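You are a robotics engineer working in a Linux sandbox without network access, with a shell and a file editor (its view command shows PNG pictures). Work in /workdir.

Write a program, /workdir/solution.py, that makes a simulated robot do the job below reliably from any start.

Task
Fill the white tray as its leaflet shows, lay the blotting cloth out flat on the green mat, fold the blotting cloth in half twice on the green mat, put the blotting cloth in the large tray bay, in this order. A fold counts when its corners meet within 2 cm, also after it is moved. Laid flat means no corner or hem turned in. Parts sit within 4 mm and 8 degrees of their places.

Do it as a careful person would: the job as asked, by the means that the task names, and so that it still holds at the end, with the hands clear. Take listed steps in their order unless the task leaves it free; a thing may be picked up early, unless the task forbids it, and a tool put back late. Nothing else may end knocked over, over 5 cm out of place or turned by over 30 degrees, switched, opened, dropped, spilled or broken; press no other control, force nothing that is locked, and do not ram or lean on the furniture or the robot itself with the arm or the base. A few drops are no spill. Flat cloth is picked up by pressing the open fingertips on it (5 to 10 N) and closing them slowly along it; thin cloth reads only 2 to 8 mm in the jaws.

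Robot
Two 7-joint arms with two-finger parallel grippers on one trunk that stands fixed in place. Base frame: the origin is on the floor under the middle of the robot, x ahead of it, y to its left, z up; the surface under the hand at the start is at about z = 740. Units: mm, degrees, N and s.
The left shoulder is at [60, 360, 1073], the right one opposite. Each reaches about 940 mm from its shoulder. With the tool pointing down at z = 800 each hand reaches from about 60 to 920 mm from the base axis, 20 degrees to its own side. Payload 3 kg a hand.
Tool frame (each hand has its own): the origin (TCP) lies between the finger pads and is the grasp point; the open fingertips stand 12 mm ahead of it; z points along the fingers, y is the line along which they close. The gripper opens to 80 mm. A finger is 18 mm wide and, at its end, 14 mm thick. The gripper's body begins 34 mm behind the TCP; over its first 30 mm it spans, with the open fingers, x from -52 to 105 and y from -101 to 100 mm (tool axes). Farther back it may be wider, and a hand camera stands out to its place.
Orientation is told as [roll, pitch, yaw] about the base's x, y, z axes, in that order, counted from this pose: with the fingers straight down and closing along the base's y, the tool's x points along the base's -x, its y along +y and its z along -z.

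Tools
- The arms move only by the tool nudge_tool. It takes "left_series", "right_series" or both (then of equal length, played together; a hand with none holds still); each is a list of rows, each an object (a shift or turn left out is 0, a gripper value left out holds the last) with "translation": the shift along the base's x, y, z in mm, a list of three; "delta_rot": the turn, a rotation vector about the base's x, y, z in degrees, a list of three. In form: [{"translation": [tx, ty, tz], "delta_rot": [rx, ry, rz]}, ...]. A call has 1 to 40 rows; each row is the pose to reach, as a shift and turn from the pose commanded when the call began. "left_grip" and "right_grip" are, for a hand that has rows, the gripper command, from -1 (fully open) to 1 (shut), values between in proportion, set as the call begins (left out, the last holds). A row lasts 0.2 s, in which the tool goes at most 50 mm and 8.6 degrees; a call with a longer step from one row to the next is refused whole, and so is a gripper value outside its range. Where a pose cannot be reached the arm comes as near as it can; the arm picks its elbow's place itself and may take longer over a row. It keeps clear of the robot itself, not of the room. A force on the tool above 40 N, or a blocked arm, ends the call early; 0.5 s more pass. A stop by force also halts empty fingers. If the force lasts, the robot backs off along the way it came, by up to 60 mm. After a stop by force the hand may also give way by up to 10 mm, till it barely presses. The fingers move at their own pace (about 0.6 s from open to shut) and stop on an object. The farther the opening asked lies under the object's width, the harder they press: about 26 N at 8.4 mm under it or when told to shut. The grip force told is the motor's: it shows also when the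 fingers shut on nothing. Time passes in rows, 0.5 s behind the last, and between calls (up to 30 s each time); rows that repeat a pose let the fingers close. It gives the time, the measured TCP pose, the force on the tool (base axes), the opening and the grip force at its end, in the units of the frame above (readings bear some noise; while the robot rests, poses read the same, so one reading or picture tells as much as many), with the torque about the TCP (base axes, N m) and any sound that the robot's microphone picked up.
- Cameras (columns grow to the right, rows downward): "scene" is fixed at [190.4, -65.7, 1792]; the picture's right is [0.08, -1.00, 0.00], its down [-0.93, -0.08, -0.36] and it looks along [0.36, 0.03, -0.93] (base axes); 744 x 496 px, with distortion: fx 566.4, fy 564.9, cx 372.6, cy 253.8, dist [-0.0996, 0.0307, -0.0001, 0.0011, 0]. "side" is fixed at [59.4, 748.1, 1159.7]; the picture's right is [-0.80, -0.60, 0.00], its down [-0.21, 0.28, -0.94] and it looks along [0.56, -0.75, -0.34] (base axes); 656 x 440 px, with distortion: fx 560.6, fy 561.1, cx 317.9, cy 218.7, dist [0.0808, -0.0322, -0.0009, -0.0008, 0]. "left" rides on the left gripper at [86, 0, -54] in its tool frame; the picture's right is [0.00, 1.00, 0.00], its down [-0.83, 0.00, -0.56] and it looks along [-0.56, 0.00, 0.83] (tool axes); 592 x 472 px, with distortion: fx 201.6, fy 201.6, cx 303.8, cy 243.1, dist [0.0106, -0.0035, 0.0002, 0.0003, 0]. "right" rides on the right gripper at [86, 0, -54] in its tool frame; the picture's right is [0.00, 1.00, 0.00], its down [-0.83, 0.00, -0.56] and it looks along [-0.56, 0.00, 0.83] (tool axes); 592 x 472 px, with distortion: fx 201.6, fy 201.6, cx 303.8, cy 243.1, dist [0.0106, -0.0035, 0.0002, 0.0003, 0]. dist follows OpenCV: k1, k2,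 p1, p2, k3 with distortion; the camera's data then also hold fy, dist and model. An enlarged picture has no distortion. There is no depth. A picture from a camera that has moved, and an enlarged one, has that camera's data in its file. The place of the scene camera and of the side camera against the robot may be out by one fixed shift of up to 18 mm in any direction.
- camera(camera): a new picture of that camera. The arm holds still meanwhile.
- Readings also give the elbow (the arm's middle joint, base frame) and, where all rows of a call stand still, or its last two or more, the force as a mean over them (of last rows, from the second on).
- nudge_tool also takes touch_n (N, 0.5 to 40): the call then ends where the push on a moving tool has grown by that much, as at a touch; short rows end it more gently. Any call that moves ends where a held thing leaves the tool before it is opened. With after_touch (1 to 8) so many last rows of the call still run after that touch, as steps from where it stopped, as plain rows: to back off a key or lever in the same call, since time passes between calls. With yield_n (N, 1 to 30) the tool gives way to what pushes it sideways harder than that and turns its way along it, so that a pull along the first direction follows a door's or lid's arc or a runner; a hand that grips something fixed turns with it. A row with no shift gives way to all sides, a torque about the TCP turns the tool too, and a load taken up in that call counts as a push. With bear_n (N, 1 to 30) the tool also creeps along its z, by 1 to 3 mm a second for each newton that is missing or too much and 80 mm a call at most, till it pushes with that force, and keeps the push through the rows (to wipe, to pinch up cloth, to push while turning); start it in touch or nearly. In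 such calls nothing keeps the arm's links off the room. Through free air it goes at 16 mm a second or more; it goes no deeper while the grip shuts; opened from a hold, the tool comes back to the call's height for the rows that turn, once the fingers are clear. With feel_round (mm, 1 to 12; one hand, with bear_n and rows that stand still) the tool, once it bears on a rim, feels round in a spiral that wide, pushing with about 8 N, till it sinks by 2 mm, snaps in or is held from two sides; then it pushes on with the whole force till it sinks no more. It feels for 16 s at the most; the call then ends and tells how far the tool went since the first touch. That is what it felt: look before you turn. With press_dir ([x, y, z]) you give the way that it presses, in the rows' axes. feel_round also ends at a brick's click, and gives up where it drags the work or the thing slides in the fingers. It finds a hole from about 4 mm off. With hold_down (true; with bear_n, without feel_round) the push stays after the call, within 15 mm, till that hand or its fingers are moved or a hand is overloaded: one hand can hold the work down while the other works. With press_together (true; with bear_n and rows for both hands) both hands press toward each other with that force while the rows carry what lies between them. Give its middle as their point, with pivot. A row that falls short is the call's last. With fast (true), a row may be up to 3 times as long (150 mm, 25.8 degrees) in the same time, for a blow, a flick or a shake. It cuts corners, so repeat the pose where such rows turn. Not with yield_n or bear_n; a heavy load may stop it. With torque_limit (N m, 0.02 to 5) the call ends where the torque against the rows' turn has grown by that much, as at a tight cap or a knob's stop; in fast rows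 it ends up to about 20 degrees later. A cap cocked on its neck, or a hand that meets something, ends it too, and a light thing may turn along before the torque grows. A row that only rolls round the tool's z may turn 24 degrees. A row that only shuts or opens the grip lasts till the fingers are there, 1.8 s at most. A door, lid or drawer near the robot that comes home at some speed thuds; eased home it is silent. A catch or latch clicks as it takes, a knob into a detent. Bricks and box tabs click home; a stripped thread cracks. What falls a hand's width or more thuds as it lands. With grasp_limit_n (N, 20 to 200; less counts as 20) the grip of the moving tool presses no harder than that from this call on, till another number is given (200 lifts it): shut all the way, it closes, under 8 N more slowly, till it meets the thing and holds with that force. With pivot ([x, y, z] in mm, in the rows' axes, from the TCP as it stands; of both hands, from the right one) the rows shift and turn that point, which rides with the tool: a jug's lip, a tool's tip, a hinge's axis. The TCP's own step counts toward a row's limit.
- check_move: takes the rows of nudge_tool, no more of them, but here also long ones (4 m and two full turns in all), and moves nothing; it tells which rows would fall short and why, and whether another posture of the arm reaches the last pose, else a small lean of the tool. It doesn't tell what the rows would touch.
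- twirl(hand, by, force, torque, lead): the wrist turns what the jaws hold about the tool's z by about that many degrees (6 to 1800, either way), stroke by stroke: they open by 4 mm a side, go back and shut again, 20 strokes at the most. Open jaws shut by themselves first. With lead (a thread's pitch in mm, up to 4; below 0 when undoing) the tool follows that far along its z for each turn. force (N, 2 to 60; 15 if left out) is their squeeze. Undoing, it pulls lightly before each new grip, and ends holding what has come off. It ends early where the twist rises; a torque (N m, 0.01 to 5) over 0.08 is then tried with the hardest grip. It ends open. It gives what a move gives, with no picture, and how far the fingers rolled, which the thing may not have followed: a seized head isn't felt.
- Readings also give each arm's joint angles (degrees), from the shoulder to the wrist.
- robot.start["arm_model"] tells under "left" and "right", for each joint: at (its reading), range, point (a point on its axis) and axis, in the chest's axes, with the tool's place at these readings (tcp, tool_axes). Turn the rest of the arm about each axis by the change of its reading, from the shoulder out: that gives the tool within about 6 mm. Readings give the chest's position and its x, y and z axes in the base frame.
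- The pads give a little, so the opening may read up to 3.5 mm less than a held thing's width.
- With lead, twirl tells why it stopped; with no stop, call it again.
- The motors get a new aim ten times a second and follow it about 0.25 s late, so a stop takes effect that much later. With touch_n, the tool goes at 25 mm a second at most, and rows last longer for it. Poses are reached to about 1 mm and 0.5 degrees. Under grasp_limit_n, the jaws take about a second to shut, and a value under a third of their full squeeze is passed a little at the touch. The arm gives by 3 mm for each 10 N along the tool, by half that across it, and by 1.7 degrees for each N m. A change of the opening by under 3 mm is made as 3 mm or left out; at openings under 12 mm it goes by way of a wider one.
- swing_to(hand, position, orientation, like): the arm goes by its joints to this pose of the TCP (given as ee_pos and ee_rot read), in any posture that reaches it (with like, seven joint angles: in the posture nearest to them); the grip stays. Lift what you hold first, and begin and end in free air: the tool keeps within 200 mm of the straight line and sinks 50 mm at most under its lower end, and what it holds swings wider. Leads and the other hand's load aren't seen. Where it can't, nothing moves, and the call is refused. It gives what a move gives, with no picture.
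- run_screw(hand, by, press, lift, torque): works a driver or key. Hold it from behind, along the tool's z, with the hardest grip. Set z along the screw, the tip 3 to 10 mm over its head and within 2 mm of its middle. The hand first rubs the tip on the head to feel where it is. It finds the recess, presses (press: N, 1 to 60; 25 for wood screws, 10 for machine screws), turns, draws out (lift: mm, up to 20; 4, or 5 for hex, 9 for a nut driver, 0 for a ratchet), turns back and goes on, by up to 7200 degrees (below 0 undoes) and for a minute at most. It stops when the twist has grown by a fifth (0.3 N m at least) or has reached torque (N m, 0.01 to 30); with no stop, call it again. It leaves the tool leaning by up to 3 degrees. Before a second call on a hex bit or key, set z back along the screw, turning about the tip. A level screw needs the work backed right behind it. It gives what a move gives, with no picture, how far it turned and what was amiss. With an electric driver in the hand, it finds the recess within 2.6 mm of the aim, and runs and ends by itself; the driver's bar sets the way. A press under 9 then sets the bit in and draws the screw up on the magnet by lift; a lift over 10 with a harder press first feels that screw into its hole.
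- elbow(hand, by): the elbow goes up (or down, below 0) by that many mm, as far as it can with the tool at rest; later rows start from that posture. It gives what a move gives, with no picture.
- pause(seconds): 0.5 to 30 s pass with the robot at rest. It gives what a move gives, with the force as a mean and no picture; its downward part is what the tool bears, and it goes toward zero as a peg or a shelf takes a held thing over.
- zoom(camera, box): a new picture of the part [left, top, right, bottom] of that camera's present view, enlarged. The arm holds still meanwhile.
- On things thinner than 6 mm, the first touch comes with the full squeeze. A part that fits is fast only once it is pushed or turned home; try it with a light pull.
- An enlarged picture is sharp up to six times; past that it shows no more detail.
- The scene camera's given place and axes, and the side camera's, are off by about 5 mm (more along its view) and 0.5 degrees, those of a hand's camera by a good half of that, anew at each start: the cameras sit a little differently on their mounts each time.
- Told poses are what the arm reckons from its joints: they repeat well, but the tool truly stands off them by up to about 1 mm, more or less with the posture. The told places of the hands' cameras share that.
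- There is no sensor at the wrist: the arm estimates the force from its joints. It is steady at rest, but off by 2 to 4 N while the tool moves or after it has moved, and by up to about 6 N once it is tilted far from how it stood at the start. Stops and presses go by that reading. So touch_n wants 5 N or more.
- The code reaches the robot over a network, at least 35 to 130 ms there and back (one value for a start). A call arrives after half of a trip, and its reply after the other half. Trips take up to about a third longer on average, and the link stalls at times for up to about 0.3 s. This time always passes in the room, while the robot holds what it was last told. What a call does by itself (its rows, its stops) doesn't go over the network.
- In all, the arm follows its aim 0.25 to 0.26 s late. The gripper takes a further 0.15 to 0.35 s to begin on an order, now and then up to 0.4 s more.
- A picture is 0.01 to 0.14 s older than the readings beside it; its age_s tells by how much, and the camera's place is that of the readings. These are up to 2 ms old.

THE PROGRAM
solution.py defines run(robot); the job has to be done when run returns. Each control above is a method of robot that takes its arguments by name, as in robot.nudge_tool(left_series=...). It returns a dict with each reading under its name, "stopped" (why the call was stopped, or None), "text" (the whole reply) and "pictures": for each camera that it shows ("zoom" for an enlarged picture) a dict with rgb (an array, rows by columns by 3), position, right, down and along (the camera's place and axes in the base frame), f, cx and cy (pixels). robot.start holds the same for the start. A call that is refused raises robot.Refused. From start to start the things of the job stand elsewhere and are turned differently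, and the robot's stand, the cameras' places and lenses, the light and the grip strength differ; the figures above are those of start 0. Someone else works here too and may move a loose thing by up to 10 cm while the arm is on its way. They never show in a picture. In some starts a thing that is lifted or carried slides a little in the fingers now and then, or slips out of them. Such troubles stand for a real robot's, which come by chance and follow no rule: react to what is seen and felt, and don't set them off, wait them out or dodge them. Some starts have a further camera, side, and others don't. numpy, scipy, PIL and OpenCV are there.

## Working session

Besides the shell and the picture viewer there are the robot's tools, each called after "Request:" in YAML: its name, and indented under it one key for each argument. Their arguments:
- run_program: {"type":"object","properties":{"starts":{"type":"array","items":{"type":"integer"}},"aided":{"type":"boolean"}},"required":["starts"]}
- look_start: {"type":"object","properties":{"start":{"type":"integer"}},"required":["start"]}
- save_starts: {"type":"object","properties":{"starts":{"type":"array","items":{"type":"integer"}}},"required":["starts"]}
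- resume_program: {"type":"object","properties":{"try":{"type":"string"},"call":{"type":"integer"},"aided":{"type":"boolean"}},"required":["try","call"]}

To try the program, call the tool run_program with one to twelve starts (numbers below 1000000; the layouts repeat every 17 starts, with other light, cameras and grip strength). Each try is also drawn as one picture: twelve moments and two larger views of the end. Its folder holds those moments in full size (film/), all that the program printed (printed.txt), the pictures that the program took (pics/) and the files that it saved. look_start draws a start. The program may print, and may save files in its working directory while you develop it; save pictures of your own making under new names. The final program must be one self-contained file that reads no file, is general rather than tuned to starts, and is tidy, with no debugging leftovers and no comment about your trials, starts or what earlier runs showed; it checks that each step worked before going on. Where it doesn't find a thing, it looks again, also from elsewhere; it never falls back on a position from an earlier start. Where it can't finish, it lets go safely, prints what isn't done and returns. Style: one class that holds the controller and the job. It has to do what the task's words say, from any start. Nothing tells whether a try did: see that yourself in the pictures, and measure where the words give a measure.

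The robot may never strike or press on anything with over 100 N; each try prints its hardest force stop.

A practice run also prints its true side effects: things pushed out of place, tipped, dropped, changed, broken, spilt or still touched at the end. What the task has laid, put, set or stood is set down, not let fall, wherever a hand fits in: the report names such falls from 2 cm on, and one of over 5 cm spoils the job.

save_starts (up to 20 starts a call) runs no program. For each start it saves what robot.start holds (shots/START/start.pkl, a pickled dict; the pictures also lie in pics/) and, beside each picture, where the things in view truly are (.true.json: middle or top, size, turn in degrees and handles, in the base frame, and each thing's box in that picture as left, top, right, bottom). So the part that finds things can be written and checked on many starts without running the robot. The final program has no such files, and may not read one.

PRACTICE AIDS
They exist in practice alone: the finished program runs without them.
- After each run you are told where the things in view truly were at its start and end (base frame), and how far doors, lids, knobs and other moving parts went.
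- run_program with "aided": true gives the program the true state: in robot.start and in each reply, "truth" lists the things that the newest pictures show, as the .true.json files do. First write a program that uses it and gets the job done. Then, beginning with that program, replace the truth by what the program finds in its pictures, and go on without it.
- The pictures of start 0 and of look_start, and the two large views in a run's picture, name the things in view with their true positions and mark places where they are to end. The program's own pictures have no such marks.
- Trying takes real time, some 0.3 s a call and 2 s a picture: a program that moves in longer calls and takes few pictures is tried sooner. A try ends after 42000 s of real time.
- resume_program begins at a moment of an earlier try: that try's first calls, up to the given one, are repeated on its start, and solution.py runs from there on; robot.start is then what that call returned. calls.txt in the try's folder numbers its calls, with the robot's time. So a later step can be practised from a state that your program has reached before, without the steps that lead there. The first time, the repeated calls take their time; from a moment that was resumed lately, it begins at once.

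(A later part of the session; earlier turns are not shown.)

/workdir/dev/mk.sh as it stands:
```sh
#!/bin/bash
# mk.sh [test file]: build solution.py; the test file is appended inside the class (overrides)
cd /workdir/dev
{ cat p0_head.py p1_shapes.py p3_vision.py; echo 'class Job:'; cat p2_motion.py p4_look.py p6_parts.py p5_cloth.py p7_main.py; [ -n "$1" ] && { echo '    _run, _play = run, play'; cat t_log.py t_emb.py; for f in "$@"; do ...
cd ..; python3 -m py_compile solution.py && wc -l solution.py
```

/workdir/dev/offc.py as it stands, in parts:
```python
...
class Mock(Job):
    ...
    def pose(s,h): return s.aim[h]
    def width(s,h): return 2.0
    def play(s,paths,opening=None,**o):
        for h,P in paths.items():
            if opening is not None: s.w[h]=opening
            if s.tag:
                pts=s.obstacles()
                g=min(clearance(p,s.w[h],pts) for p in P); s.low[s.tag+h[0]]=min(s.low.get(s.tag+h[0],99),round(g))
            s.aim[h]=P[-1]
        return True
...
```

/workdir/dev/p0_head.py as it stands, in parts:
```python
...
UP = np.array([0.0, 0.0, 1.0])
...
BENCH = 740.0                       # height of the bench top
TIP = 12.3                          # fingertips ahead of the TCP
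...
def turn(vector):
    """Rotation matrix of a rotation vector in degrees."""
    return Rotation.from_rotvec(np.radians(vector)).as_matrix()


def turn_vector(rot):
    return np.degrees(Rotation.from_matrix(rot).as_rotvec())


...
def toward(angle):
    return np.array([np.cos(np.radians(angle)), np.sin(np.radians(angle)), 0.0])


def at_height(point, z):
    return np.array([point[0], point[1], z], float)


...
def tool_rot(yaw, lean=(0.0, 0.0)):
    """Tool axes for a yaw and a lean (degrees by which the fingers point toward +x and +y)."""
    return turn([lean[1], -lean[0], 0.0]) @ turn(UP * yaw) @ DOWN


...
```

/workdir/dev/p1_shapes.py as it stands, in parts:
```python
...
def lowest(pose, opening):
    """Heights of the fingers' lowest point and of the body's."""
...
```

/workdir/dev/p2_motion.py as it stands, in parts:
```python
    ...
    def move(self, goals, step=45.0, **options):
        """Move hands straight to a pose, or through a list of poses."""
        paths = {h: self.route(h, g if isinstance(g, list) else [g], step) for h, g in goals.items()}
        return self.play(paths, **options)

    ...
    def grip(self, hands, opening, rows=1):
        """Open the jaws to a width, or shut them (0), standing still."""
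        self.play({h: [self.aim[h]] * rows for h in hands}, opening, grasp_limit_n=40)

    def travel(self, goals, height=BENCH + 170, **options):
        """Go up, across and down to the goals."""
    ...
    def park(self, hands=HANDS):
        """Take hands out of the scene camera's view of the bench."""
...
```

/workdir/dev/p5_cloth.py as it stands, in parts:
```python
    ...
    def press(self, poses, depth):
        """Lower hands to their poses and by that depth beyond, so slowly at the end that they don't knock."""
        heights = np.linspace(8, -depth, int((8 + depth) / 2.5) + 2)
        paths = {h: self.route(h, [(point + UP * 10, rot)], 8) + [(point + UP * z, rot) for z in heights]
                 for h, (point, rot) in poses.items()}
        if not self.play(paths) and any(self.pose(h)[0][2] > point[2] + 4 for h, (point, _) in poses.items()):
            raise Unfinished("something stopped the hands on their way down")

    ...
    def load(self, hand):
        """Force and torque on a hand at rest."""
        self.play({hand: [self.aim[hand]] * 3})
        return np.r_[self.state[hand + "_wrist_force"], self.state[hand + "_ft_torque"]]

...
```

View /tmp/a.png

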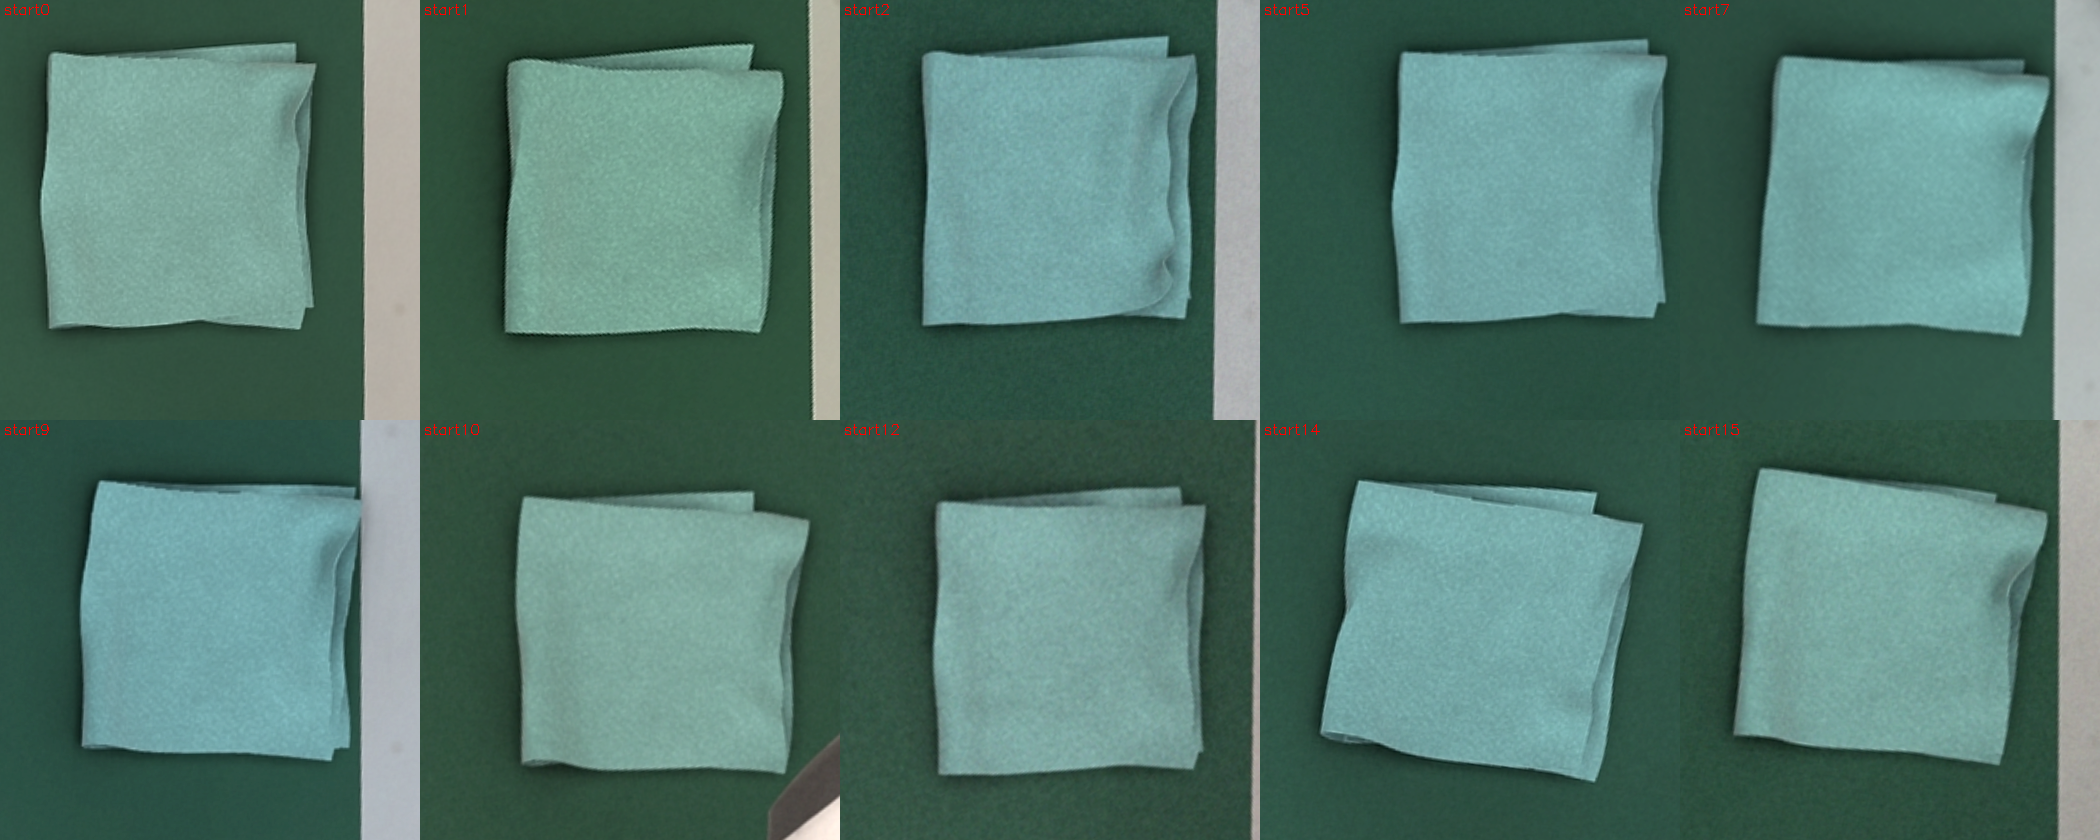

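View /tmp/b.png

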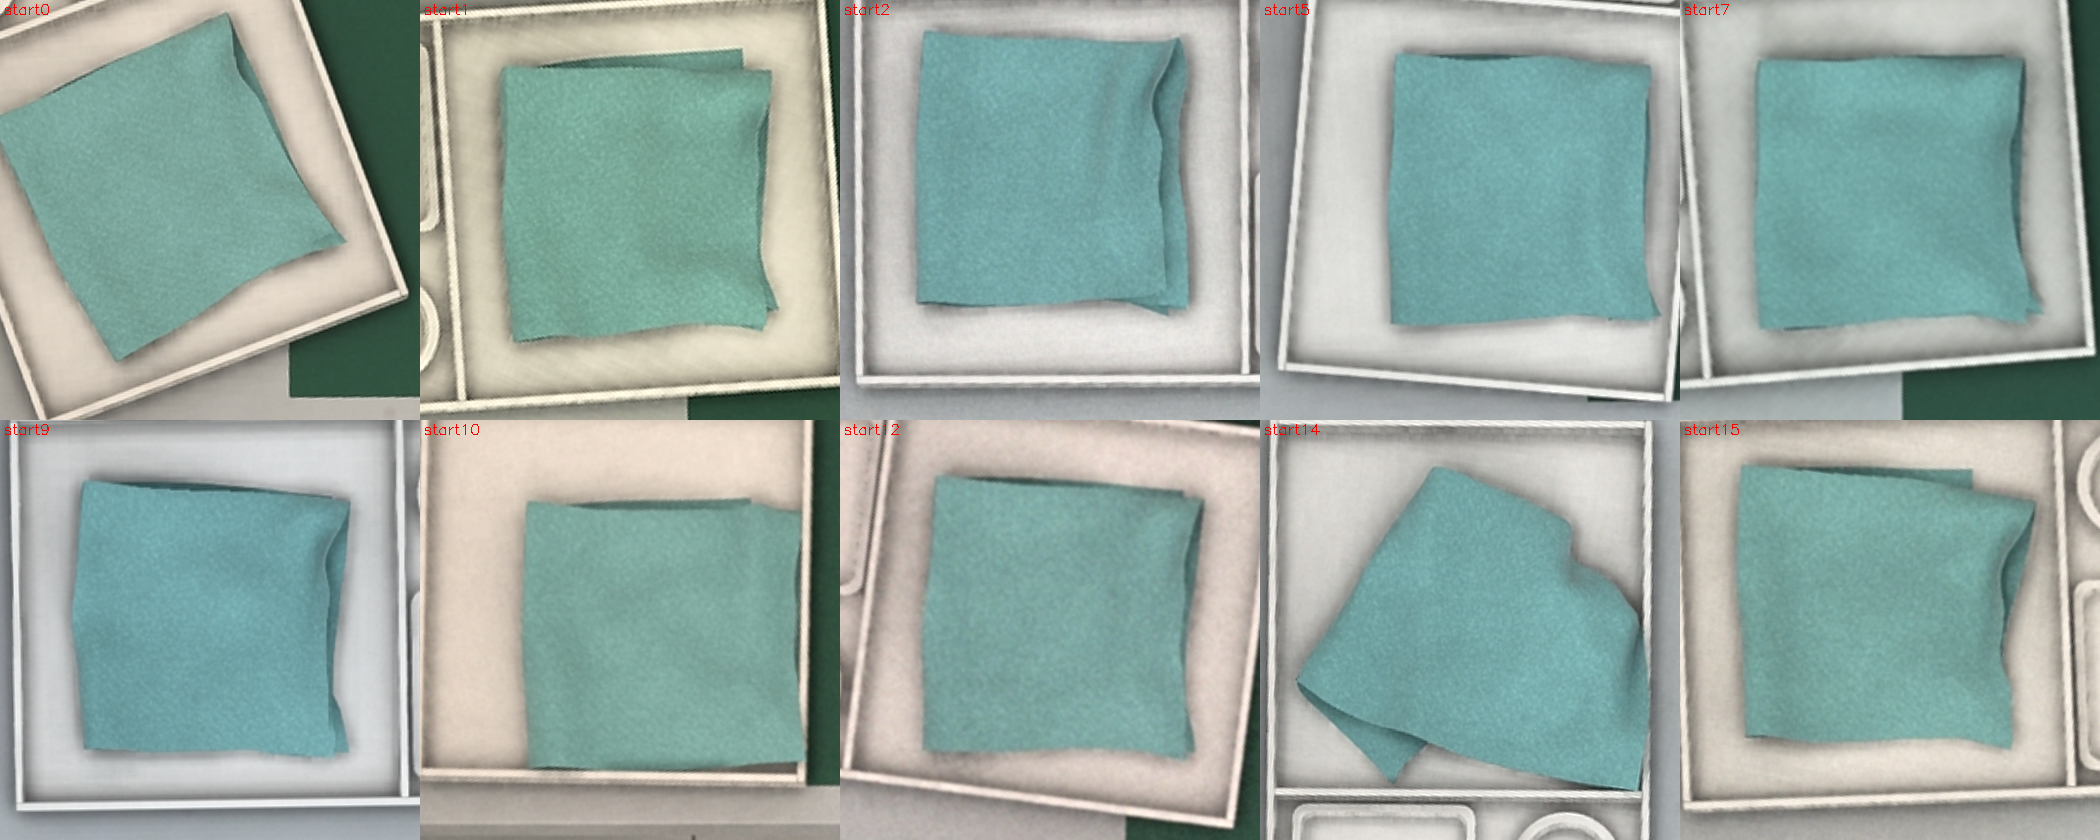

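```bash
cd /workdir && tail -22 runs/052_start14/calls.txt | cut -c1-330; echo; tail -18 runs/052_start5/calls.txt | cut -c1-250; ls runs/052_start14/pics | tail -12
```

```text
106 219.4 s nudge_tool
107 221.0 s nudge_tool
108 221.1 s camera
109 223.9 s nudge_tool
110 224.1 s zoom
111 224.2 s camera
112 227.8 s nudge_tool
113 227.9 s camera
114 230.0 s nudge_tool
115 231.6 s nudge_tool
116 232.4 s nudge_tool
117 236.2 s nudge_tool
118 240.8 s nudge_tool
119 240.9 s camera
120 246.4 s nudge_tool
121 248.4 s nudge_tool
122 249.6 s nudge_tool
123 251.2 s nudge_tool
124 257.4 s nudge_tool
125 261.4 s nudge_tool
126 261.5 s zoom
127 261.7 s camera

110 218.6 s zoom
111 218.8 s camera
112 222.5 s nudge_tool
113 222.6 s camera
114 224.6 s nudge_tool
115 227.8 s nudge_tool
116 228.5 s nudge_tool
117 232.3 s nudge_tool
118 236.9 s nudge_tool
119 237.0 s camera
120 242.4 s nudge_tool
121 244.6 s nudge_tool
122 245.7 s nudge_tool
123 247.3 s nudge_tool
124 253.5 s nudge_tool
125 257.5 s nudge_tool
126 257.5 s zoom
127 257.6 s camera
135_zoom.json
135_zoom.png
136_scene.json
136_scene.png
138_right.json
138_right.png
145_right.json
145_right.png
153_zoom.json
153_zoom.png
154_scene.json
154_scene.png
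```

```bash
cd /workdir && cat > dev/t_s1.py <<'E'
    def run(self):
        np.set_printoptions(suppress=True,precision=1,linewidth=200)
        T={t['name']:t for t in self.robot.start['truth']}
        mat=[t for n,t in T.items() if 'mat' in n][0]; c=np.array(mat['centre'],float)
        h='right'; self.park(['left'])
        for spot,yaw in ((at_height(c,BENCH)+[-130,-150,0],45),(at_height(c,BENCH)+[-100,-120,0],45)):
            g=(spot+UP*TIP,tool_rot(yaw)); y=g[1][:,1]
            self.travel({h:(g[0]+UP*24,g[1])},opening=80)
            for depth,slow in ((1,0),(3,0),(5,0),(5,1)):
                self.move({h:(g[0]+UP*5,g[1])},6,opening=80); free=self.load(h)
                self.press({h:g},depth); load=self.load(h)-free
                lever=1000*np.cross(y,UP)@load[3:]/max(load[2],1)
                z0=self.pose(h)[0][2]-BENCH
                for o in ((64,48,32,16,0) if slow else (0,)):
                    self.grip([h],o)
                    if self.state['stopped']: print('STOP',self.state['stopped'][:200],self.width(h))
                print(depth,slow,'F',load[:3],'lever',round(lever),'z',round(z0,2),round(self.pose(h)[0][2]-BENCH,2),'rot',self.state['right_ee_rot'],'F2',np.array(self.state['right_wrist_force'])-free[:3])
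                self.move({h:(g[0]+UP*8,g[1])},6)
                self.grip([h],80)
E
bash dev/mk.sh dev/t_s1.py
```

```text
1542 solution.py
```

Request:
run_program:
  starts: [5,14,1]
  aided: true

```text
start 5: the program crashed; ended at 0 s after 0 calls; force stops 0; side effects: none; picture: runs/053_start5/film.png
truly, at the start (base frame, mm): build-up tray middle [523.0, -11.0, 752.0], turned 85.0 degrees; welled mixing plate middle [746.0, 240.0, 747.0], turned -90.0 degrees; rinsing cup middle [715.0, 365.0, 765.0], turned -61.0 degrees; build-up brush middle [758.0, 158.0, 753.0], turned -81.0 degrees; blotting cloth middle [522.0, 296.0, 742.0], its own corners [[376.0, 333.0, 741.0], [398.0, 206.0, 741.0], [655.0, 198.0, 741.0], [606.0, 227.0, 752.0]], 59% lying open; green mat top [555.0, -255.0, 740.0], turned -90.0 degrees; large tray bay top [470.0, -6.0, 744.0], turned 85.0 degrees; premolar section middle [800.0, -103.0, 762.0], turned -90.0 degrees; premolar die middle [800.0, -144.0, 760.0], turned -90.0 degrees; build-up tray leaflet middle [894.0, 176.0, 873.0], turned -88.0 degrees; wooden brush rest middle [745.0, 77.0, 752.0], turned -90.0 degrees; incisor section middle [801.0, -186.0, 763.0], turned -90.0 degrees; molar die middle [800.0, -228.0, 760.0], turned -90.0 degrees; double molar section middle [845.0, -102.0, 762.0], turned -90.0 degrees; canine die middle [845.0, -144.0, 760.0], turned -90.0 degrees; single molar section middle [845.0, -186.0, 762.0], turned -90.0 degrees
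truly, at the end (base frame, mm): build-up tray middle [523.0, -11.0, 752.0], turned 85.0 degrees; welled mixing plate middle [746.0, 240.0, 747.0], turned -90.0 degrees; rinsing cup middle [715.0, 365.0, 765.0], turned -61.0 degrees; build-up brush middle [758.0, 158.0, 753.0], turned -81.0 degrees; blotting cloth middle [522.0, 296.0, 742.0], its own corners [[376.0, 333.0, 741.0], [398.0, 206.0, 741.0], [655.0, 198.0, 741.0], [606.0, 227.0, 752.0]], 59% lying open; green mat top [555.0, -255.0, 740.0], turned -90.0 degrees; large tray bay top [470.0, -6.0, 744.0], turned 85.0 degrees; premolar section middle [800.0, -103.0, 762.0], turned -90.0 degrees; premolar die middle [800.0, -144.0, 760.0], turned -90.0 degrees; build-up tray leaflet middle [894.0, 176.0, 873.0], turned -88.0 degrees; wooden brush rest middle [745.0, 77.0, 752.0], turned -90.0 degrees; incisor section middle [801.0, -186.0, 763.0], turned -90.0 degrees; molar die middle [800.0, -228.0, 760.0], turned -90.0 degrees; double molar section middle [845.0, -102.0, 762.0], turned -90.0 degrees; canine die middle [845.0, -144.0, 760.0], turned -90.0 degrees; single molar section middle [845.0, -186.0, 762.0], turned -90.0 degrees
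Traceback (most recent call last):
  File "solution.py", line 1542, in run
    Job(robot).run()
    ~~~~~~~~~~~~~~^^
  File "solution.py", line 1523, in run
    mat=[t for n,t in T.items() if 'mat' in n][0]; c=np.array(mat['centre'],float)
                                                              ~~~^^^^^^^^^^
KeyError: 'centre'

start 14: the program crashed; ended at 0 s after 0 calls; force stops 0; side effects: none; picture: runs/053_start14/film.png
truly, at the start (base frame, mm): build-up tray middle [515.0, -18.0, 752.0], turned -90.0 degrees; welled mixing plate middle [719.0, 164.0, 747.0], turned -109.0 degrees; rinsing cup middle [754.0, 265.0, 765.0], turned 149.0 degrees; build-up brush middle [743.0, -4.0, 763.0], turned -84.0 degrees; blotting cloth middle [537.0, 209.0, 743.0], its own corners [[391.0, 241.0, 741.0], [417.0, 114.0, 741.0], [672.0, 116.0, 741.0], [624.0, 144.0, 752.0]], 60% lying open; green mat top [555.0, -355.0, 740.0], turned -90.0 degrees; large tray bay top [569.0, -18.0, 744.0], turned -90.0 degrees; premolar die middle [800.0, -244.0, 760.0], turned -90.0 degrees; incisor section middle [801.0, -286.0, 763.0], turned -90.0 degrees; premolar section middle [800.0, -203.0, 762.0], turned -90.0 degrees; molar die middle [800.0, -328.0, 760.0], turned -90.0 degrees; single molar section middle [845.0, -286.0, 762.0], turned -90.0 degrees; canine die middle [845.0, -244.0, 760.0], turned -90.0 degrees; double molar section middle [845.0, -202.0, 762.0], turned -90.0 degrees; canine section middle [845.0, -328.0, 763.0], turned -90.0 degrees; die rack middle [845.0, -265.0, 753.0], turned -90.0 degrees
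truly, at the end (base frame, mm): build-up tray middle [515.0, -18.0, 752.0], turned -90.0 degrees; welled mixing plate middle [719.0, 164.0, 747.0], turned -109.0 degrees; rinsing cup middle [754.0, 265.0, 765.0], turned 149.0 degrees; build-up brush middle [743.0, -4.0, 763.0], turned -84.0 degrees; blotting cloth middle [537.0, 209.0, 743.0], its own corners [[391.0, 241.0, 741.0], [417.0, 114.0, 741.0], [672.0, 116.0, 741.0], [624.0, 144.0, 752.0]], 60% lying open; green mat top [555.0, -355.0, 740.0], turned -90.0 degrees; large tray bay top [569.0, -18.0, 744.0], turned -90.0 degrees; premolar die middle [800.0, -244.0, 760.0], turned -90.0 degrees; incisor section middle [801.0, -286.0, 763.0], turned -90.0 degrees; premolar section middle [800.0, -203.0, 762.0], turned -90.0 degrees; molar die middle [800.0, -328.0, 760.0], turned -90.0 degrees; single molar section middle [845.0, -286.0, 762.0], turned -90.0 degrees; canine die middle [845.0, -244.0, 760.0], turned -90.0 degrees; double molar section middle [845.0, -202.0, 762.0], turned -90.0 degrees; canine section middle [845.0, -328.0, 763.0], turned -90.0 degrees; die rack middle [845.0, -265.0, 753.0], turned -90.0 degrees
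Traceback (most recent call last):
  File "solution.py", line 1542, in run
    Job(robot).run()
    ~~~~~~~~~~~~~~^^
  File "solution.py", line 1523, in run
    mat=[t for n,t in T.items() if 'mat' in n][0]; c=np.array(mat['centre'],float)
                                                              ~~~^^^^^^^^^^
KeyError: 'centre'

start 1: the program crashed; ended at 0 s after 0 calls; force stops 0; side effects: none; picture: runs/053_start1/film.png
truly, at the start (base frame, mm): build-up tray middle [572.0, -49.0, 752.0], turned -157.0 degrees; welled mixing plate middle [748.0, 207.0, 747.0], turned -87.0 degrees; rinsing cup middle [746.0, 304.0, 765.0], turned 85.0 degrees; build-up brush middle [816.0, 158.0, 744.0], turned 83.0 degrees; blotting cloth middle [567.0, 256.0, 742.0], its own corners [[418.0, 282.0, 741.0], [450.0, 156.0, 741.0], [707.0, 168.0, 741.0], [656.0, 193.0, 752.0]], 60% lying open; green mat top [605.0, -305.0, 740.0], turned -90.0 degrees; large tray bay top [593.0, -99.0, 744.0], turned -157.0 degrees; premolar section middle [850.0, -153.0, 762.0], turned -90.0 degrees; premolar die middle [850.0, -194.0, 760.0], turned -90.0 degrees; incisor section middle [851.0, -236.0, 763.0], turned -90.0 degrees; molar die middle [850.0, -278.0, 760.0], turned -90.0 degrees; double molar section middle [895.0, -152.0, 762.0], turned -90.0 degrees; canine die middle [895.0, -194.0, 760.0], turned -90.0 degrees; single molar section middle [895.0, -236.0, 762.0], turned -90.0 degrees; wooden brush rest middle [781.0, 74.0, 752.0], turned -101.0 degrees; die rack middle [895.0, -215.0, 753.0], turned -90.0 degrees
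truly, at the end (base frame, mm): build-up tray middle [572.0, -49.0, 752.0], turned -157.0 degrees; welled mixing plate middle [748.0, 207.0, 747.0], turned -87.0 degrees; rinsing cup middle [746.0, 304.0, 765.0], turned 85.0 degrees; build-up brush middle [816.0, 158.0, 744.0], turned 83.0 degrees; blotting cloth middle [567.0, 256.0, 742.0], its own corners [[418.0, 282.0, 741.0], [450.0, 156.0, 741.0], [707.0, 168.0, 741.0], [656.0, 193.0, 752.0]], 60% lying open; green mat top [605.0, -305.0, 740.0], turned -90.0 degrees; large tray bay top [593.0, -99.0, 744.0], turned -157.0 degrees; premolar section middle [850.0, -153.0, 762.0], turned -90.0 degrees; premolar die middle [850.0, -194.0, 760.0], turned -90.0 degrees; incisor section middle [851.0, -236.0, 763.0], turned -90.0 degrees; molar die middle [850.0, -278.0, 760.0], turned -90.0 degrees; double molar section middle [895.0, -152.0, 762.0], turned -90.0 degrees; canine die middle [895.0, -194.0, 760.0], turned -90.0 degrees; single molar section middle [895.0, -236.0, 762.0], turned -90.0 degrees; wooden brush rest middle [781.0, 74.0, 752.0], turned -101.0 degrees; die rack middle [895.0, -215.0, 753.0], turned -90.0 degrees
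Traceback (most recent call last):
  File "solution.py", line 1542, in run
    Job(robot).run()
    ~~~~~~~~~~~~~~^^
  File "solution.py", line 1523, in run
    mat=[t for n,t in T.items() if 'mat' in n][0]; c=np.array(mat['centre'],float)
                                                              ~~~^^^^^^^^^^
KeyError: 'centre'
```

```bash
cd /workdir && python3 - <<'E'
import json
t=json.load(open('shots/0/'+[f for f in __import__('os').listdir('shots/0') if f.endswith('true.json')][0])) if 0 else None
import glob
f=glob.glob('shots/*/pics/*scene.true.json')+glob.glob('shots/*/*scene*.true.json')
t=json.load(open(f[0])); t=t if isinstance(t,list) else list(t.values())[0]
print([x for x in t if 'mat' in x['name']])
E
sed -i "s/mat\['centre'\]/mat['top']/" dev/t_s1.py; bash dev/mk.sh dev/t_s1.py
```

```text
1542 solution.pyTraceback (most recent call last):
  File "<stdin>", line 6, in <module>
TypeError: 'float' object is not iterable
```

```bash
cd /workdir && f=$(ls shots/*/pics/*scene.true.json shots/*/*scene*.true.json 2>/dev/null| head -1); python3 -c "
import json,sys
t=json.load(open('$f'))
for k,v in t.items():
    if isinstance(v,list) and v and isinstance(v[0],dict): print([x for x in v if 'mat' in x['name']])
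"
```

```text
[{'name': 'green mat', 'top': [555.0, -255.0, 740.0], 'size': [400.0, 390.0], 'yaw': -90.0}]
```

Request:
run_program:
  starts: [5,14]
  aided: true

```text
start 5: the program ran to its end; ended at 87 s after 67 calls; force stops 8, the hardest at 115 N; side effects: none; picture: runs/054_start5/film.png
truly, at the start (base frame, mm): build-up tray middle [523.0, -11.0, 752.0], turned 85.0 degrees; welled mixing plate middle [746.0, 240.0, 747.0], turned -90.0 degrees; rinsing cup middle [715.0, 365.0, 765.0], turned -61.0 degrees; build-up brush middle [758.0, 158.0, 753.0], turned -81.0 degrees; blotting cloth middle [522.0, 296.0, 742.0], its own corners [[376.0, 333.0, 741.0], [398.0, 206.0, 741.0], [655.0, 198.0, 741.0], [606.0, 227.0, 752.0]], 59% lying open; green mat top [555.0, -255.0, 740.0], turned -90.0 degrees; large tray bay top [470.0, -6.0, 744.0], turned 85.0 degrees; premolar section middle [800.0, -103.0, 762.0], turned -90.0 degrees; premolar die middle [800.0, -144.0, 760.0], turned -90.0 degrees; build-up tray leaflet middle [894.0, 176.0, 873.0], turned -88.0 degrees; wooden brush rest middle [745.0, 77.0, 752.0], turned -90.0 degrees; incisor section middle [801.0, -186.0, 763.0], turned -90.0 degrees; molar die middle [800.0, -228.0, 760.0], turned -90.0 degrees; double molar section middle [845.0, -102.0, 762.0], turned -90.0 degrees; canine die middle [845.0, -144.0, 760.0], turned -90.0 degrees; single molar section middle [845.0, -186.0, 762.0], turned -90.0 degrees
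truly, at the end (base frame, mm): build-up tray middle [523.0, -11.0, 752.0], turned 85.0 degrees; welled mixing plate middle [746.0, 240.0, 747.0], turned -90.0 degrees; rinsing cup middle [715.0, 365.0, 765.0], turned -61.0 degrees; build-up brush middle [758.0, 158.0, 753.0], turned -81.0 degrees; blotting cloth middle [522.0, 296.0, 742.0], its own corners [[376.0, 333.0, 741.0], [398.0, 206.0, 741.0], [655.0, 198.0, 741.0], [606.0, 227.0, 752.0]], 59% lying open; green mat top [555.0, -255.0, 740.0], turned -90.0 degrees; large tray bay top [470.0, -6.0, 744.0], turned 85.0 degrees; ball nut middle [635.0, -493.0, 752.0], turned -90.0 degrees; joint cover middle [702.0, -493.0, 747.0], turned -90.0 degrees; ball nut middle [635.0, -627.0, 752.0], turned -90.0 degrees; upper articulator frame middle [697.0, -560.0, 745.0], turned -90.0 degrees; joint cover middle [702.0, -627.0, 747.0], turned -90.0 degrees; molar die middle [800.0, -228.0, 760.0], turned -90.0 degrees; numbered cast base middle [840.0, -360.0, 757.0], turned -90.0 degrees; incisor section middle [801.0, -186.0, 763.0], turned -90.0 degrees; articulator crossbar middle [820.0, -555.0, 745.0], turned -90.0 degrees
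1 0 F [-0.4  0.9  2.1] lever -94 z 12.4 12.6 rot [0.0, 0.0, 44.8] F2 [ 0.2 -0.2  2.1]
STOP stopped in row 1 (right hand): the force on the tool passed its limit at 43 N (the readings are from after the stop); the commanded pose is now the measured one 56.1
3 0 F [-1.4  1.1  9.4] lever 5 z 12.3 13.4 rot [-0.1, 0.0, 45.1] F2 [ 1.4  1.5 -0.3]
STOP stopped in row 1 (right hand): the force on the tool passed its limit at 115 N (the readings are from after the stop); the commanded pose is now the measured one 5.9
5 0 F [-2.4  0.3 17.8] lever 8 z 12.3 12.9 rot [0.0, -0.1, 45.0] F2 [ 0.5 -0.4  0. ]
STOP stopped in row 1 (right hand): the force on the tool passed its limit at 64 N (the readings are from after the stop); the commanded pose is now the measured one 67.0
5 1 F [-3.4 -1.5 17. ] lever 2 z 12.3 12.4 rot [0.1, 0.1, 45.0] F2 [-0.4 -0.3  0.6]
STOP stopped in row 1 (right hand): the force on the tool passed its limit at 42 N (the readings are from after the stop); the commanded pose is now the measured one 10.6
1 0 F [-0.6  1.2  2.3] lever -37 z 12.5 12.6 rot [0.0, 0.0, 44.9] F2 [-0.3  0.4 -2.3]
STOP stopped in row 1 (right hand): the force on the tool passed its limit at 66 N (the readings are from after the stop); the commanded pose is now the measured one 67.7
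3 0 F [-1.2 -0.6  9.1] lever -15 z 12.4 12.8 rot [0.2, 0.1, 44.9] F2 [-0.6  0.6  0.4]
STOP stopped in row 1 (right hand): the force on the tool passed its limit at 71 N (the readings are from after the stop); the commanded pose is now the measured one 74.2
5 0 F [-4.3  0.1 18.1] lever 9 z 12.4 12.3 rot [-0.1, 0.0, 44.9] F2 [-2.2 -2.8  8.3]
STOP stopped in row 1 (right hand): the force on the tool passed its limit at 65 N (the readings are from after the stop); the commanded pose is now the measured one 68.6
5 1 F [-2.6  0.2 14.8] lever -1 z 12.5 12.4 rot [0.0, 0.0, 44.8] F2 [1.2 1.2 0.1]

start 14: the program ran to its end; ended at 88 s after 67 calls; force stops 6, the hardest at 95 N; side effects: none; picture: runs/054_start14/film.png
truly, at the start (base frame, mm): build-up tray middle [515.0, -18.0, 752.0], turned -90.0 degrees; welled mixing plate middle [719.0, 164.0, 747.0], turned -109.0 degrees; rinsing cup middle [754.0, 265.0, 765.0], turned 149.0 degrees; build-up brush middle [743.0, -4.0, 763.0], turned -84.0 degrees; blotting cloth middle [537.0, 209.0, 743.0], its own corners [[391.0, 241.0, 741.0], [417.0, 114.0, 741.0], [672.0, 116.0, 741.0], [624.0, 144.0, 752.0]], 60% lying open; green mat top [555.0, -355.0, 740.0], turned -90.0 degrees; large tray bay top [569.0, -18.0, 744.0], turned -90.0 degrees; premolar die middle [800.0, -244.0, 760.0], turned -90.0 degrees; incisor section middle [801.0, -286.0, 763.0], turned -90.0 degrees; premolar section middle [800.0, -203.0, 762.0], turned -90.0 degrees; molar die middle [800.0, -328.0, 760.0], turned -90.0 degrees; single molar section middle [845.0, -286.0, 762.0], turned -90.0 degrees; canine die middle [845.0, -244.0, 760.0], turned -90.0 degrees; double molar section middle [845.0, -202.0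, 762.0], turned -90.0 degrees; canine section middle [845.0, -328.0, 763.0], turned -90.0 degrees; die rack middle [845.0, -265.0, 753.0], turned -90.0 degrees
truly, at the end (base frame, mm): build-up tray middle [515.0, -18.0, 752.0], turned -90.0 degrees; welled mixing plate middle [719.0, 164.0, 747.0], turned -109.0 degrees; rinsing cup middle [754.0, 265.0, 765.0], turned 149.0 degrees; build-up brush middle [743.0, -4.0, 763.0], turned -84.0 degrees; blotting cloth middle [537.0, 209.0, 743.0], its own corners [[391.0, 241.0, 741.0], [417.0, 114.0, 741.0], [672.0, 116.0, 741.0], [624.0, 144.0, 752.0]], 60% lying open; green mat top [555.0, -355.0, 740.0], turned -90.0 degrees; large tray bay top [569.0, -18.0, 744.0], turned -90.0 degrees; ball nut middle [635.0, -593.0, 752.0], turned -90.0 degrees; joint cover middle [702.0, -593.0, 747.0], turned -90.0 degrees; ball nut middle [635.0, -727.0, 752.0], turned -90.0 degrees; upper articulator frame middle [697.0, -660.0, 745.0], turned -90.0 degrees; joint cover middle [702.0, -727.0, 747.0], turned -90.0 degrees; molar die middle [800.0, -328.0, 760.0], turned -90.0 degrees; numbered cast base middle [840.0, -460.0, 757.0], turned -90.0 degrees; incisor section middle [801.0, -286.0, 763.0], turned -90.0 degrees; articulator crossbar middle [820.0, -655.0, 745.0], turned -90.0 degrees
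1 0 F [-0.4 -0.6  1.3] lever -5 z 12.4 12.4 rot [0.0, 0.0, 44.9] F2 [ 1.  -0.7  1.8]
STOP stopped in row 1 (right hand): the force on the tool passed its limit at 54 N (the readings are from after the stop); the commanded pose is now the measured one 20.6
3 0 F [-1.   0.6  8.1] lever 35 z 12.4 12.7 rot [0.0, 0.0, 44.9] F2 [ 0.1  0.3 -0.2]
STOP stopped in row 1 (right hand): the force on the tool passed its limit at 60 N (the readings are from after the stop); the commanded pose is now the measured one 74.5
5 0 F [-2.7 -0.7 12. ] lever 2 z 12.4 12.5 rot [-0.1, 0.0, 44.9] F2 [-2.8 -1.   9.4]
5 1 F [-0.2 -0.6  1. ] lever 71 z 12.4 12.4 rot [0.0, 0.0, 44.9] F2 [-0.2 -0.4  0.4]
1 0 F [ 0.5 -0.8  2.7] lever -31 z 12.1 12.2 rot [0.0, 0.0, 44.8] F2 [-0.8  0.   2.7]
STOP stopped in row 1 (right hand): the force on the tool passed its limit at 53 N (the readings are from after the stop); the commanded pose is now the measured one 68.4
3 0 F [-0.2 -1.8  7.9] lever 69 z 12.3 14.2 rot [-0.2, 0.0, 44.8] F2 [ 0.6 -0.5  0.7]
STOP stopped in row 1 (right hand): the force on the tool passed its limit at 82 N (the readings are from after the stop); the commanded pose is now the measured one 71.0
5 0 F [-4.1  1.7 21.3] lever 5 z 12.3 12.6 rot [0.4, -0.2, 44.8] F2 [-0.4  0.5 -0.3]
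STOP stopped in row 1 (right hand): the force on the tool passed its limit at 95 N (the readings are from after the stop); the commanded pose is now the measured one 69.9
5 1 F [-2.6  0.2 16.1] lever 22 z 12.3 12.3 rot [0.0, -0.1, 44.8] F2 [0.  1.5 1.6]
```

```bash
cd /workdir
cat > dev/t_s1.py <<'E'
    def run(self):
        import re
        np.set_printoptions(suppress=True,precision=1,linewidth=200)
        T={t['name']:t for t in self.robot.start['truth']}
        c=at_height(T['green mat']['top'],BENCH)
        h='right'; self.park(['left']); out={}
        for spot,yaw in ((c+[-130,-150,0],45),(c+[-100,-120,0],40),(c+[-110,-90,0],50)):
            self.travel({h:(spot+UP*50,tool_rot(yaw))},opening=80)
            for pitch,mode in ((0,'plain'),(0,'bear'),(0,'free'),(0,'steps'),(2,'plain'),(-2,'plain'),(5,'plain'),(-5,'plain'),(15,'plain'),(-15,'plain')):
                rot=tool_rot(yaw,pitch*toward(yaw)[:2]); tcp=spot-TIP*rot[:,2]; g=(tcp+UP*(BENCH-lowest((tcp,rot),80)[0]),rot)
                self.move({h:(g[0]+UP*10,g[1])},6,opening=80)
                self.press({h:g},2.5 if mode!='bear' else 1)
                r='-'
                for o in (range(74,-1,-6) if mode=='steps' else (0,)):
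                    k={'grasp_limit_n':200 if mode=='free' else 40}
                    if mode=='bear': k['bear_n']=5
                    self.play({h:[self.aim[h]]*(5 if mode=='bear' else 1)},o,**k)
                    if self.state['stopped']: r=re.findall(r'(\d+) N',self.state['stopped'])[0]; break
                out.setdefault((pitch,mode),[]).append(r)
                self.move({h:(g[0]+UP*10,g[1])},6)
                self.grip([h],80)
        print(out)
E
bash dev/mk.sh dev/t_s1.py
```

```text
1545 solution.py
```

Request:
run_program:
  starts: [5,14]
  aided: true

```text
start 5: the program ran to its end; ended at 217 s after 162 calls; force stops 28, the hardest at 74 N; side effects: none; picture: runs/055_start5/film.png
truly, at the start (base frame, mm): build-up tray middle [523.0, -11.0, 752.0], turned 85.0 degrees; welled mixing plate middle [746.0, 240.0, 747.0], turned -90.0 degrees; rinsing cup middle [715.0, 365.0, 765.0], turned -61.0 degrees; build-up brush middle [758.0, 158.0, 753.0], turned -81.0 degrees; blotting cloth middle [522.0, 296.0, 742.0], its own corners [[376.0, 333.0, 741.0], [398.0, 206.0, 741.0], [655.0, 198.0, 741.0], [606.0, 227.0, 752.0]], 59% lying open; green mat top [555.0, -255.0, 740.0], turned -90.0 degrees; large tray bay top [470.0, -6.0, 744.0], turned 85.0 degrees; premolar section middle [800.0, -103.0, 762.0], turned -90.0 degrees; premolar die middle [800.0, -144.0, 760.0], turned -90.0 degrees; build-up tray leaflet middle [894.0, 176.0, 873.0], turned -88.0 degrees; wooden brush rest middle [745.0, 77.0, 752.0], turned -90.0 degrees; incisor section middle [801.0, -186.0, 763.0], turned -90.0 degrees; molar die middle [800.0, -228.0, 760.0], turned -90.0 degrees; double molar section middle [845.0, -102.0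, 762.0], turned -90.0 degrees; canine die middle [845.0, -144.0, 760.0], turned -90.0 degrees; single molar section middle [845.0, -186.0, 762.0], turned -90.0 degrees
truly, at the end (base frame, mm): build-up tray middle [523.0, -11.0, 752.0], turned 85.0 degrees; welled mixing plate middle [746.0, 240.0, 747.0], turned -90.0 degrees; rinsing cup middle [715.0, 365.0, 765.0], turned -61.0 degrees; build-up brush middle [758.0, 158.0, 753.0], turned -81.0 degrees; blotting cloth middle [522.0, 296.0, 742.0], its own corners [[376.0, 333.0, 741.0], [398.0, 206.0, 741.0], [655.0, 198.0, 741.0], [606.0, 227.0, 752.0]], 59% lying open; green mat top [555.0, -255.0, 740.0], turned -90.0 degrees; large tray bay top [470.0, -6.0, 744.0], turned 85.0 degrees; ball nut middle [635.0, -493.0, 752.0], turned -90.0 degrees; joint cover middle [702.0, -493.0, 747.0], turned -90.0 degrees; ball nut middle [635.0, -627.0, 752.0], turned -90.0 degrees; upper articulator frame middle [697.0, -560.0, 745.0], turned -90.0 degrees; molar die middle [800.0, -228.0, 760.0], turned -90.0 degrees; joint cover middle [702.0, -627.0, 747.0], turned -90.0 degrees; incisor section middle [801.0, -186.0, 763.0], turned -90.0 degrees; numbered cast base middle [840.0, -360.0, 757.0], turned -90.0 degrees; premolar die middle [800.0, -144.0, 760.0], turned -90.0 degrees
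{(0, 'plain'): ['-', '62', '72'], (0, 'bear'): ['-', '-', '74'], (0, 'free'): ['45', '43', '71'], (0, 'steps'): ['40', '40', '40'], (2, 'plain'): ['47', '62', '42'], (-2, 'plain'): ['52', '40', '50'], (5, 'plain'): ['67', '-', '-'], (-5, 'plain'): ['56', '-', '54'], (15, 'plain'): ['-', '50', '-'], (-15, 'plain'): ['72', '-', '-']}

start 14: the program ran to its end; ended at 222 s after 162 calls; force stops 25, the hardest at 85 N; side effects: none; picture: runs/055_start14/film.png
truly, at the start (base frame, mm): build-up tray middle [515.0, -18.0, 752.0], turned -90.0 degrees; welled mixing plate middle [719.0, 164.0, 747.0], turned -109.0 degrees; rinsing cup middle [754.0, 265.0, 765.0], turned 149.0 degrees; build-up brush middle [743.0, -4.0, 763.0], turned -84.0 degrees; blotting cloth middle [537.0, 209.0, 743.0], its own corners [[391.0, 241.0, 741.0], [417.0, 114.0, 741.0], [672.0, 116.0, 741.0], [624.0, 144.0, 752.0]], 60% lying open; green mat top [555.0, -355.0, 740.0], turned -90.0 degrees; large tray bay top [569.0, -18.0, 744.0], turned -90.0 degrees; premolar die middle [800.0, -244.0, 760.0], turned -90.0 degrees; incisor section middle [801.0, -286.0, 763.0], turned -90.0 degrees; premolar section middle [800.0, -203.0, 762.0], turned -90.0 degrees; molar die middle [800.0, -328.0, 760.0], turned -90.0 degrees; single molar section middle [845.0, -286.0, 762.0], turned -90.0 degrees; canine die middle [845.0, -244.0, 760.0], turned -90.0 degrees; double molar section middle [845.0, -202.0, 762.0], turned -90.0 degrees; canine section middle [845.0, -328.0, 763.0], turned -90.0 degrees; die rack middle [845.0, -265.0, 753.0], turned -90.0 degrees
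truly, at the end (base frame, mm): build-up tray middle [515.0, -18.0, 752.0], turned -90.0 degrees; welled mixing plate middle [719.0, 164.0, 747.0], turned -109.0 degrees; rinsing cup middle [754.0, 265.0, 765.0], turned 149.0 degrees; build-up brush middle [743.0, -4.0, 763.0], turned -84.0 degrees; blotting cloth middle [537.0, 209.0, 743.0], its own corners [[391.0, 241.0, 741.0], [417.0, 114.0, 741.0], [672.0, 116.0, 741.0], [624.0, 144.0, 752.0]], 60% lying open; green mat top [555.0, -355.0, 740.0], turned -90.0 degrees; large tray bay top [569.0, -18.0, 744.0], turned -90.0 degrees; ball nut middle [635.0, -593.0, 752.0], turned -90.0 degrees; joint cover middle [702.0, -593.0, 747.0], turned -90.0 degrees; ball nut middle [635.0, -727.0, 752.0], turned -90.0 degrees; upper articulator frame middle [697.0, -660.0, 745.0], turned -90.0 degrees; molar die middle [800.0, -328.0, 760.0], turned -90.0 degrees; joint cover middle [702.0, -727.0, 747.0], turned -90.0 degrees; incisor section middle [801.0, -286.0, 763.0], turned -90.0 degrees; numbered cast base middle [840.0, -460.0, 757.0], turned -90.0 degrees; premolar die middle [800.0, -244.0, 760.0], turned -90.0 degrees
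{(0, 'plain'): ['46', '58', '42'], (0, 'bear'): ['-', '-', '-'], (0, 'free'): ['42', '44', '85'], (0, 'steps'): ['40', '40', '40'], (2, 'plain'): ['40', '60', '40'], (-2, 'plain'): ['40', '53', '66'], (5, 'plain'): ['52', '-', '68'], (-5, 'plain'): ['-', '40', '40'], (15, 'plain'): ['55', '-', '-'], (-15, 'plain'): ['-', '-', '-']}
```

```bash
cd /workdir && cat > dev/t_s1.py <<'E'
    def run(self):
        import re
        np.set_printoptions(suppress=True,precision=1,linewidth=200)
        T={t['name']:t for t in self.robot.start['truth']}
        c=at_height(T['green mat']['top'],BENCH)
        h='right'; self.park(['left']); out={}
        for spot,yaw in ((c+[-130,-150,0],45),):
            self.travel({h:(spot+UP*50,tool_rot(yaw))},opening=80)
            for pitch,depth in ((0,2.5),(0,1),(15,2.5)):
                rot=tool_rot(yaw,pitch*toward(yaw)[:2]); tcp=spot-TIP*rot[:,2]; g=(tcp+UP*(BENCH-lowest((tcp,rot),80)[0]),rot)
                self.move({h:(g[0]+UP*10,g[1])},6,opening=80); free=self.load(h)
                self.press({h:g},depth); A=turn(UP*yaw)
                print('==',pitch,depth)
                for o in range(80,-1,-8):
                    self.play({h:[self.aim[h]]},o,grasp_limit_n=40)
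                    f=np.r_[self.state['right_wrist_force'],self.state['right_ft_torque']]-free
                    print(self.width(h),f[:3]@A,(f[3:]@A*10),(self.pose(h)[0]-g[0])@A,turn_vector(self.pose(h)[1]@rot.T)@A,self.state['right_finger_force'],str(self.state['stopped'])[70:82])
                    if self.state['stopped']: break
                self.move({h:(g[0]+UP*10,g[1])},6)
                self.grip([h],80)
E
bash dev/mk.sh dev/t_s1.py
```

```text
1543 solution.py
```

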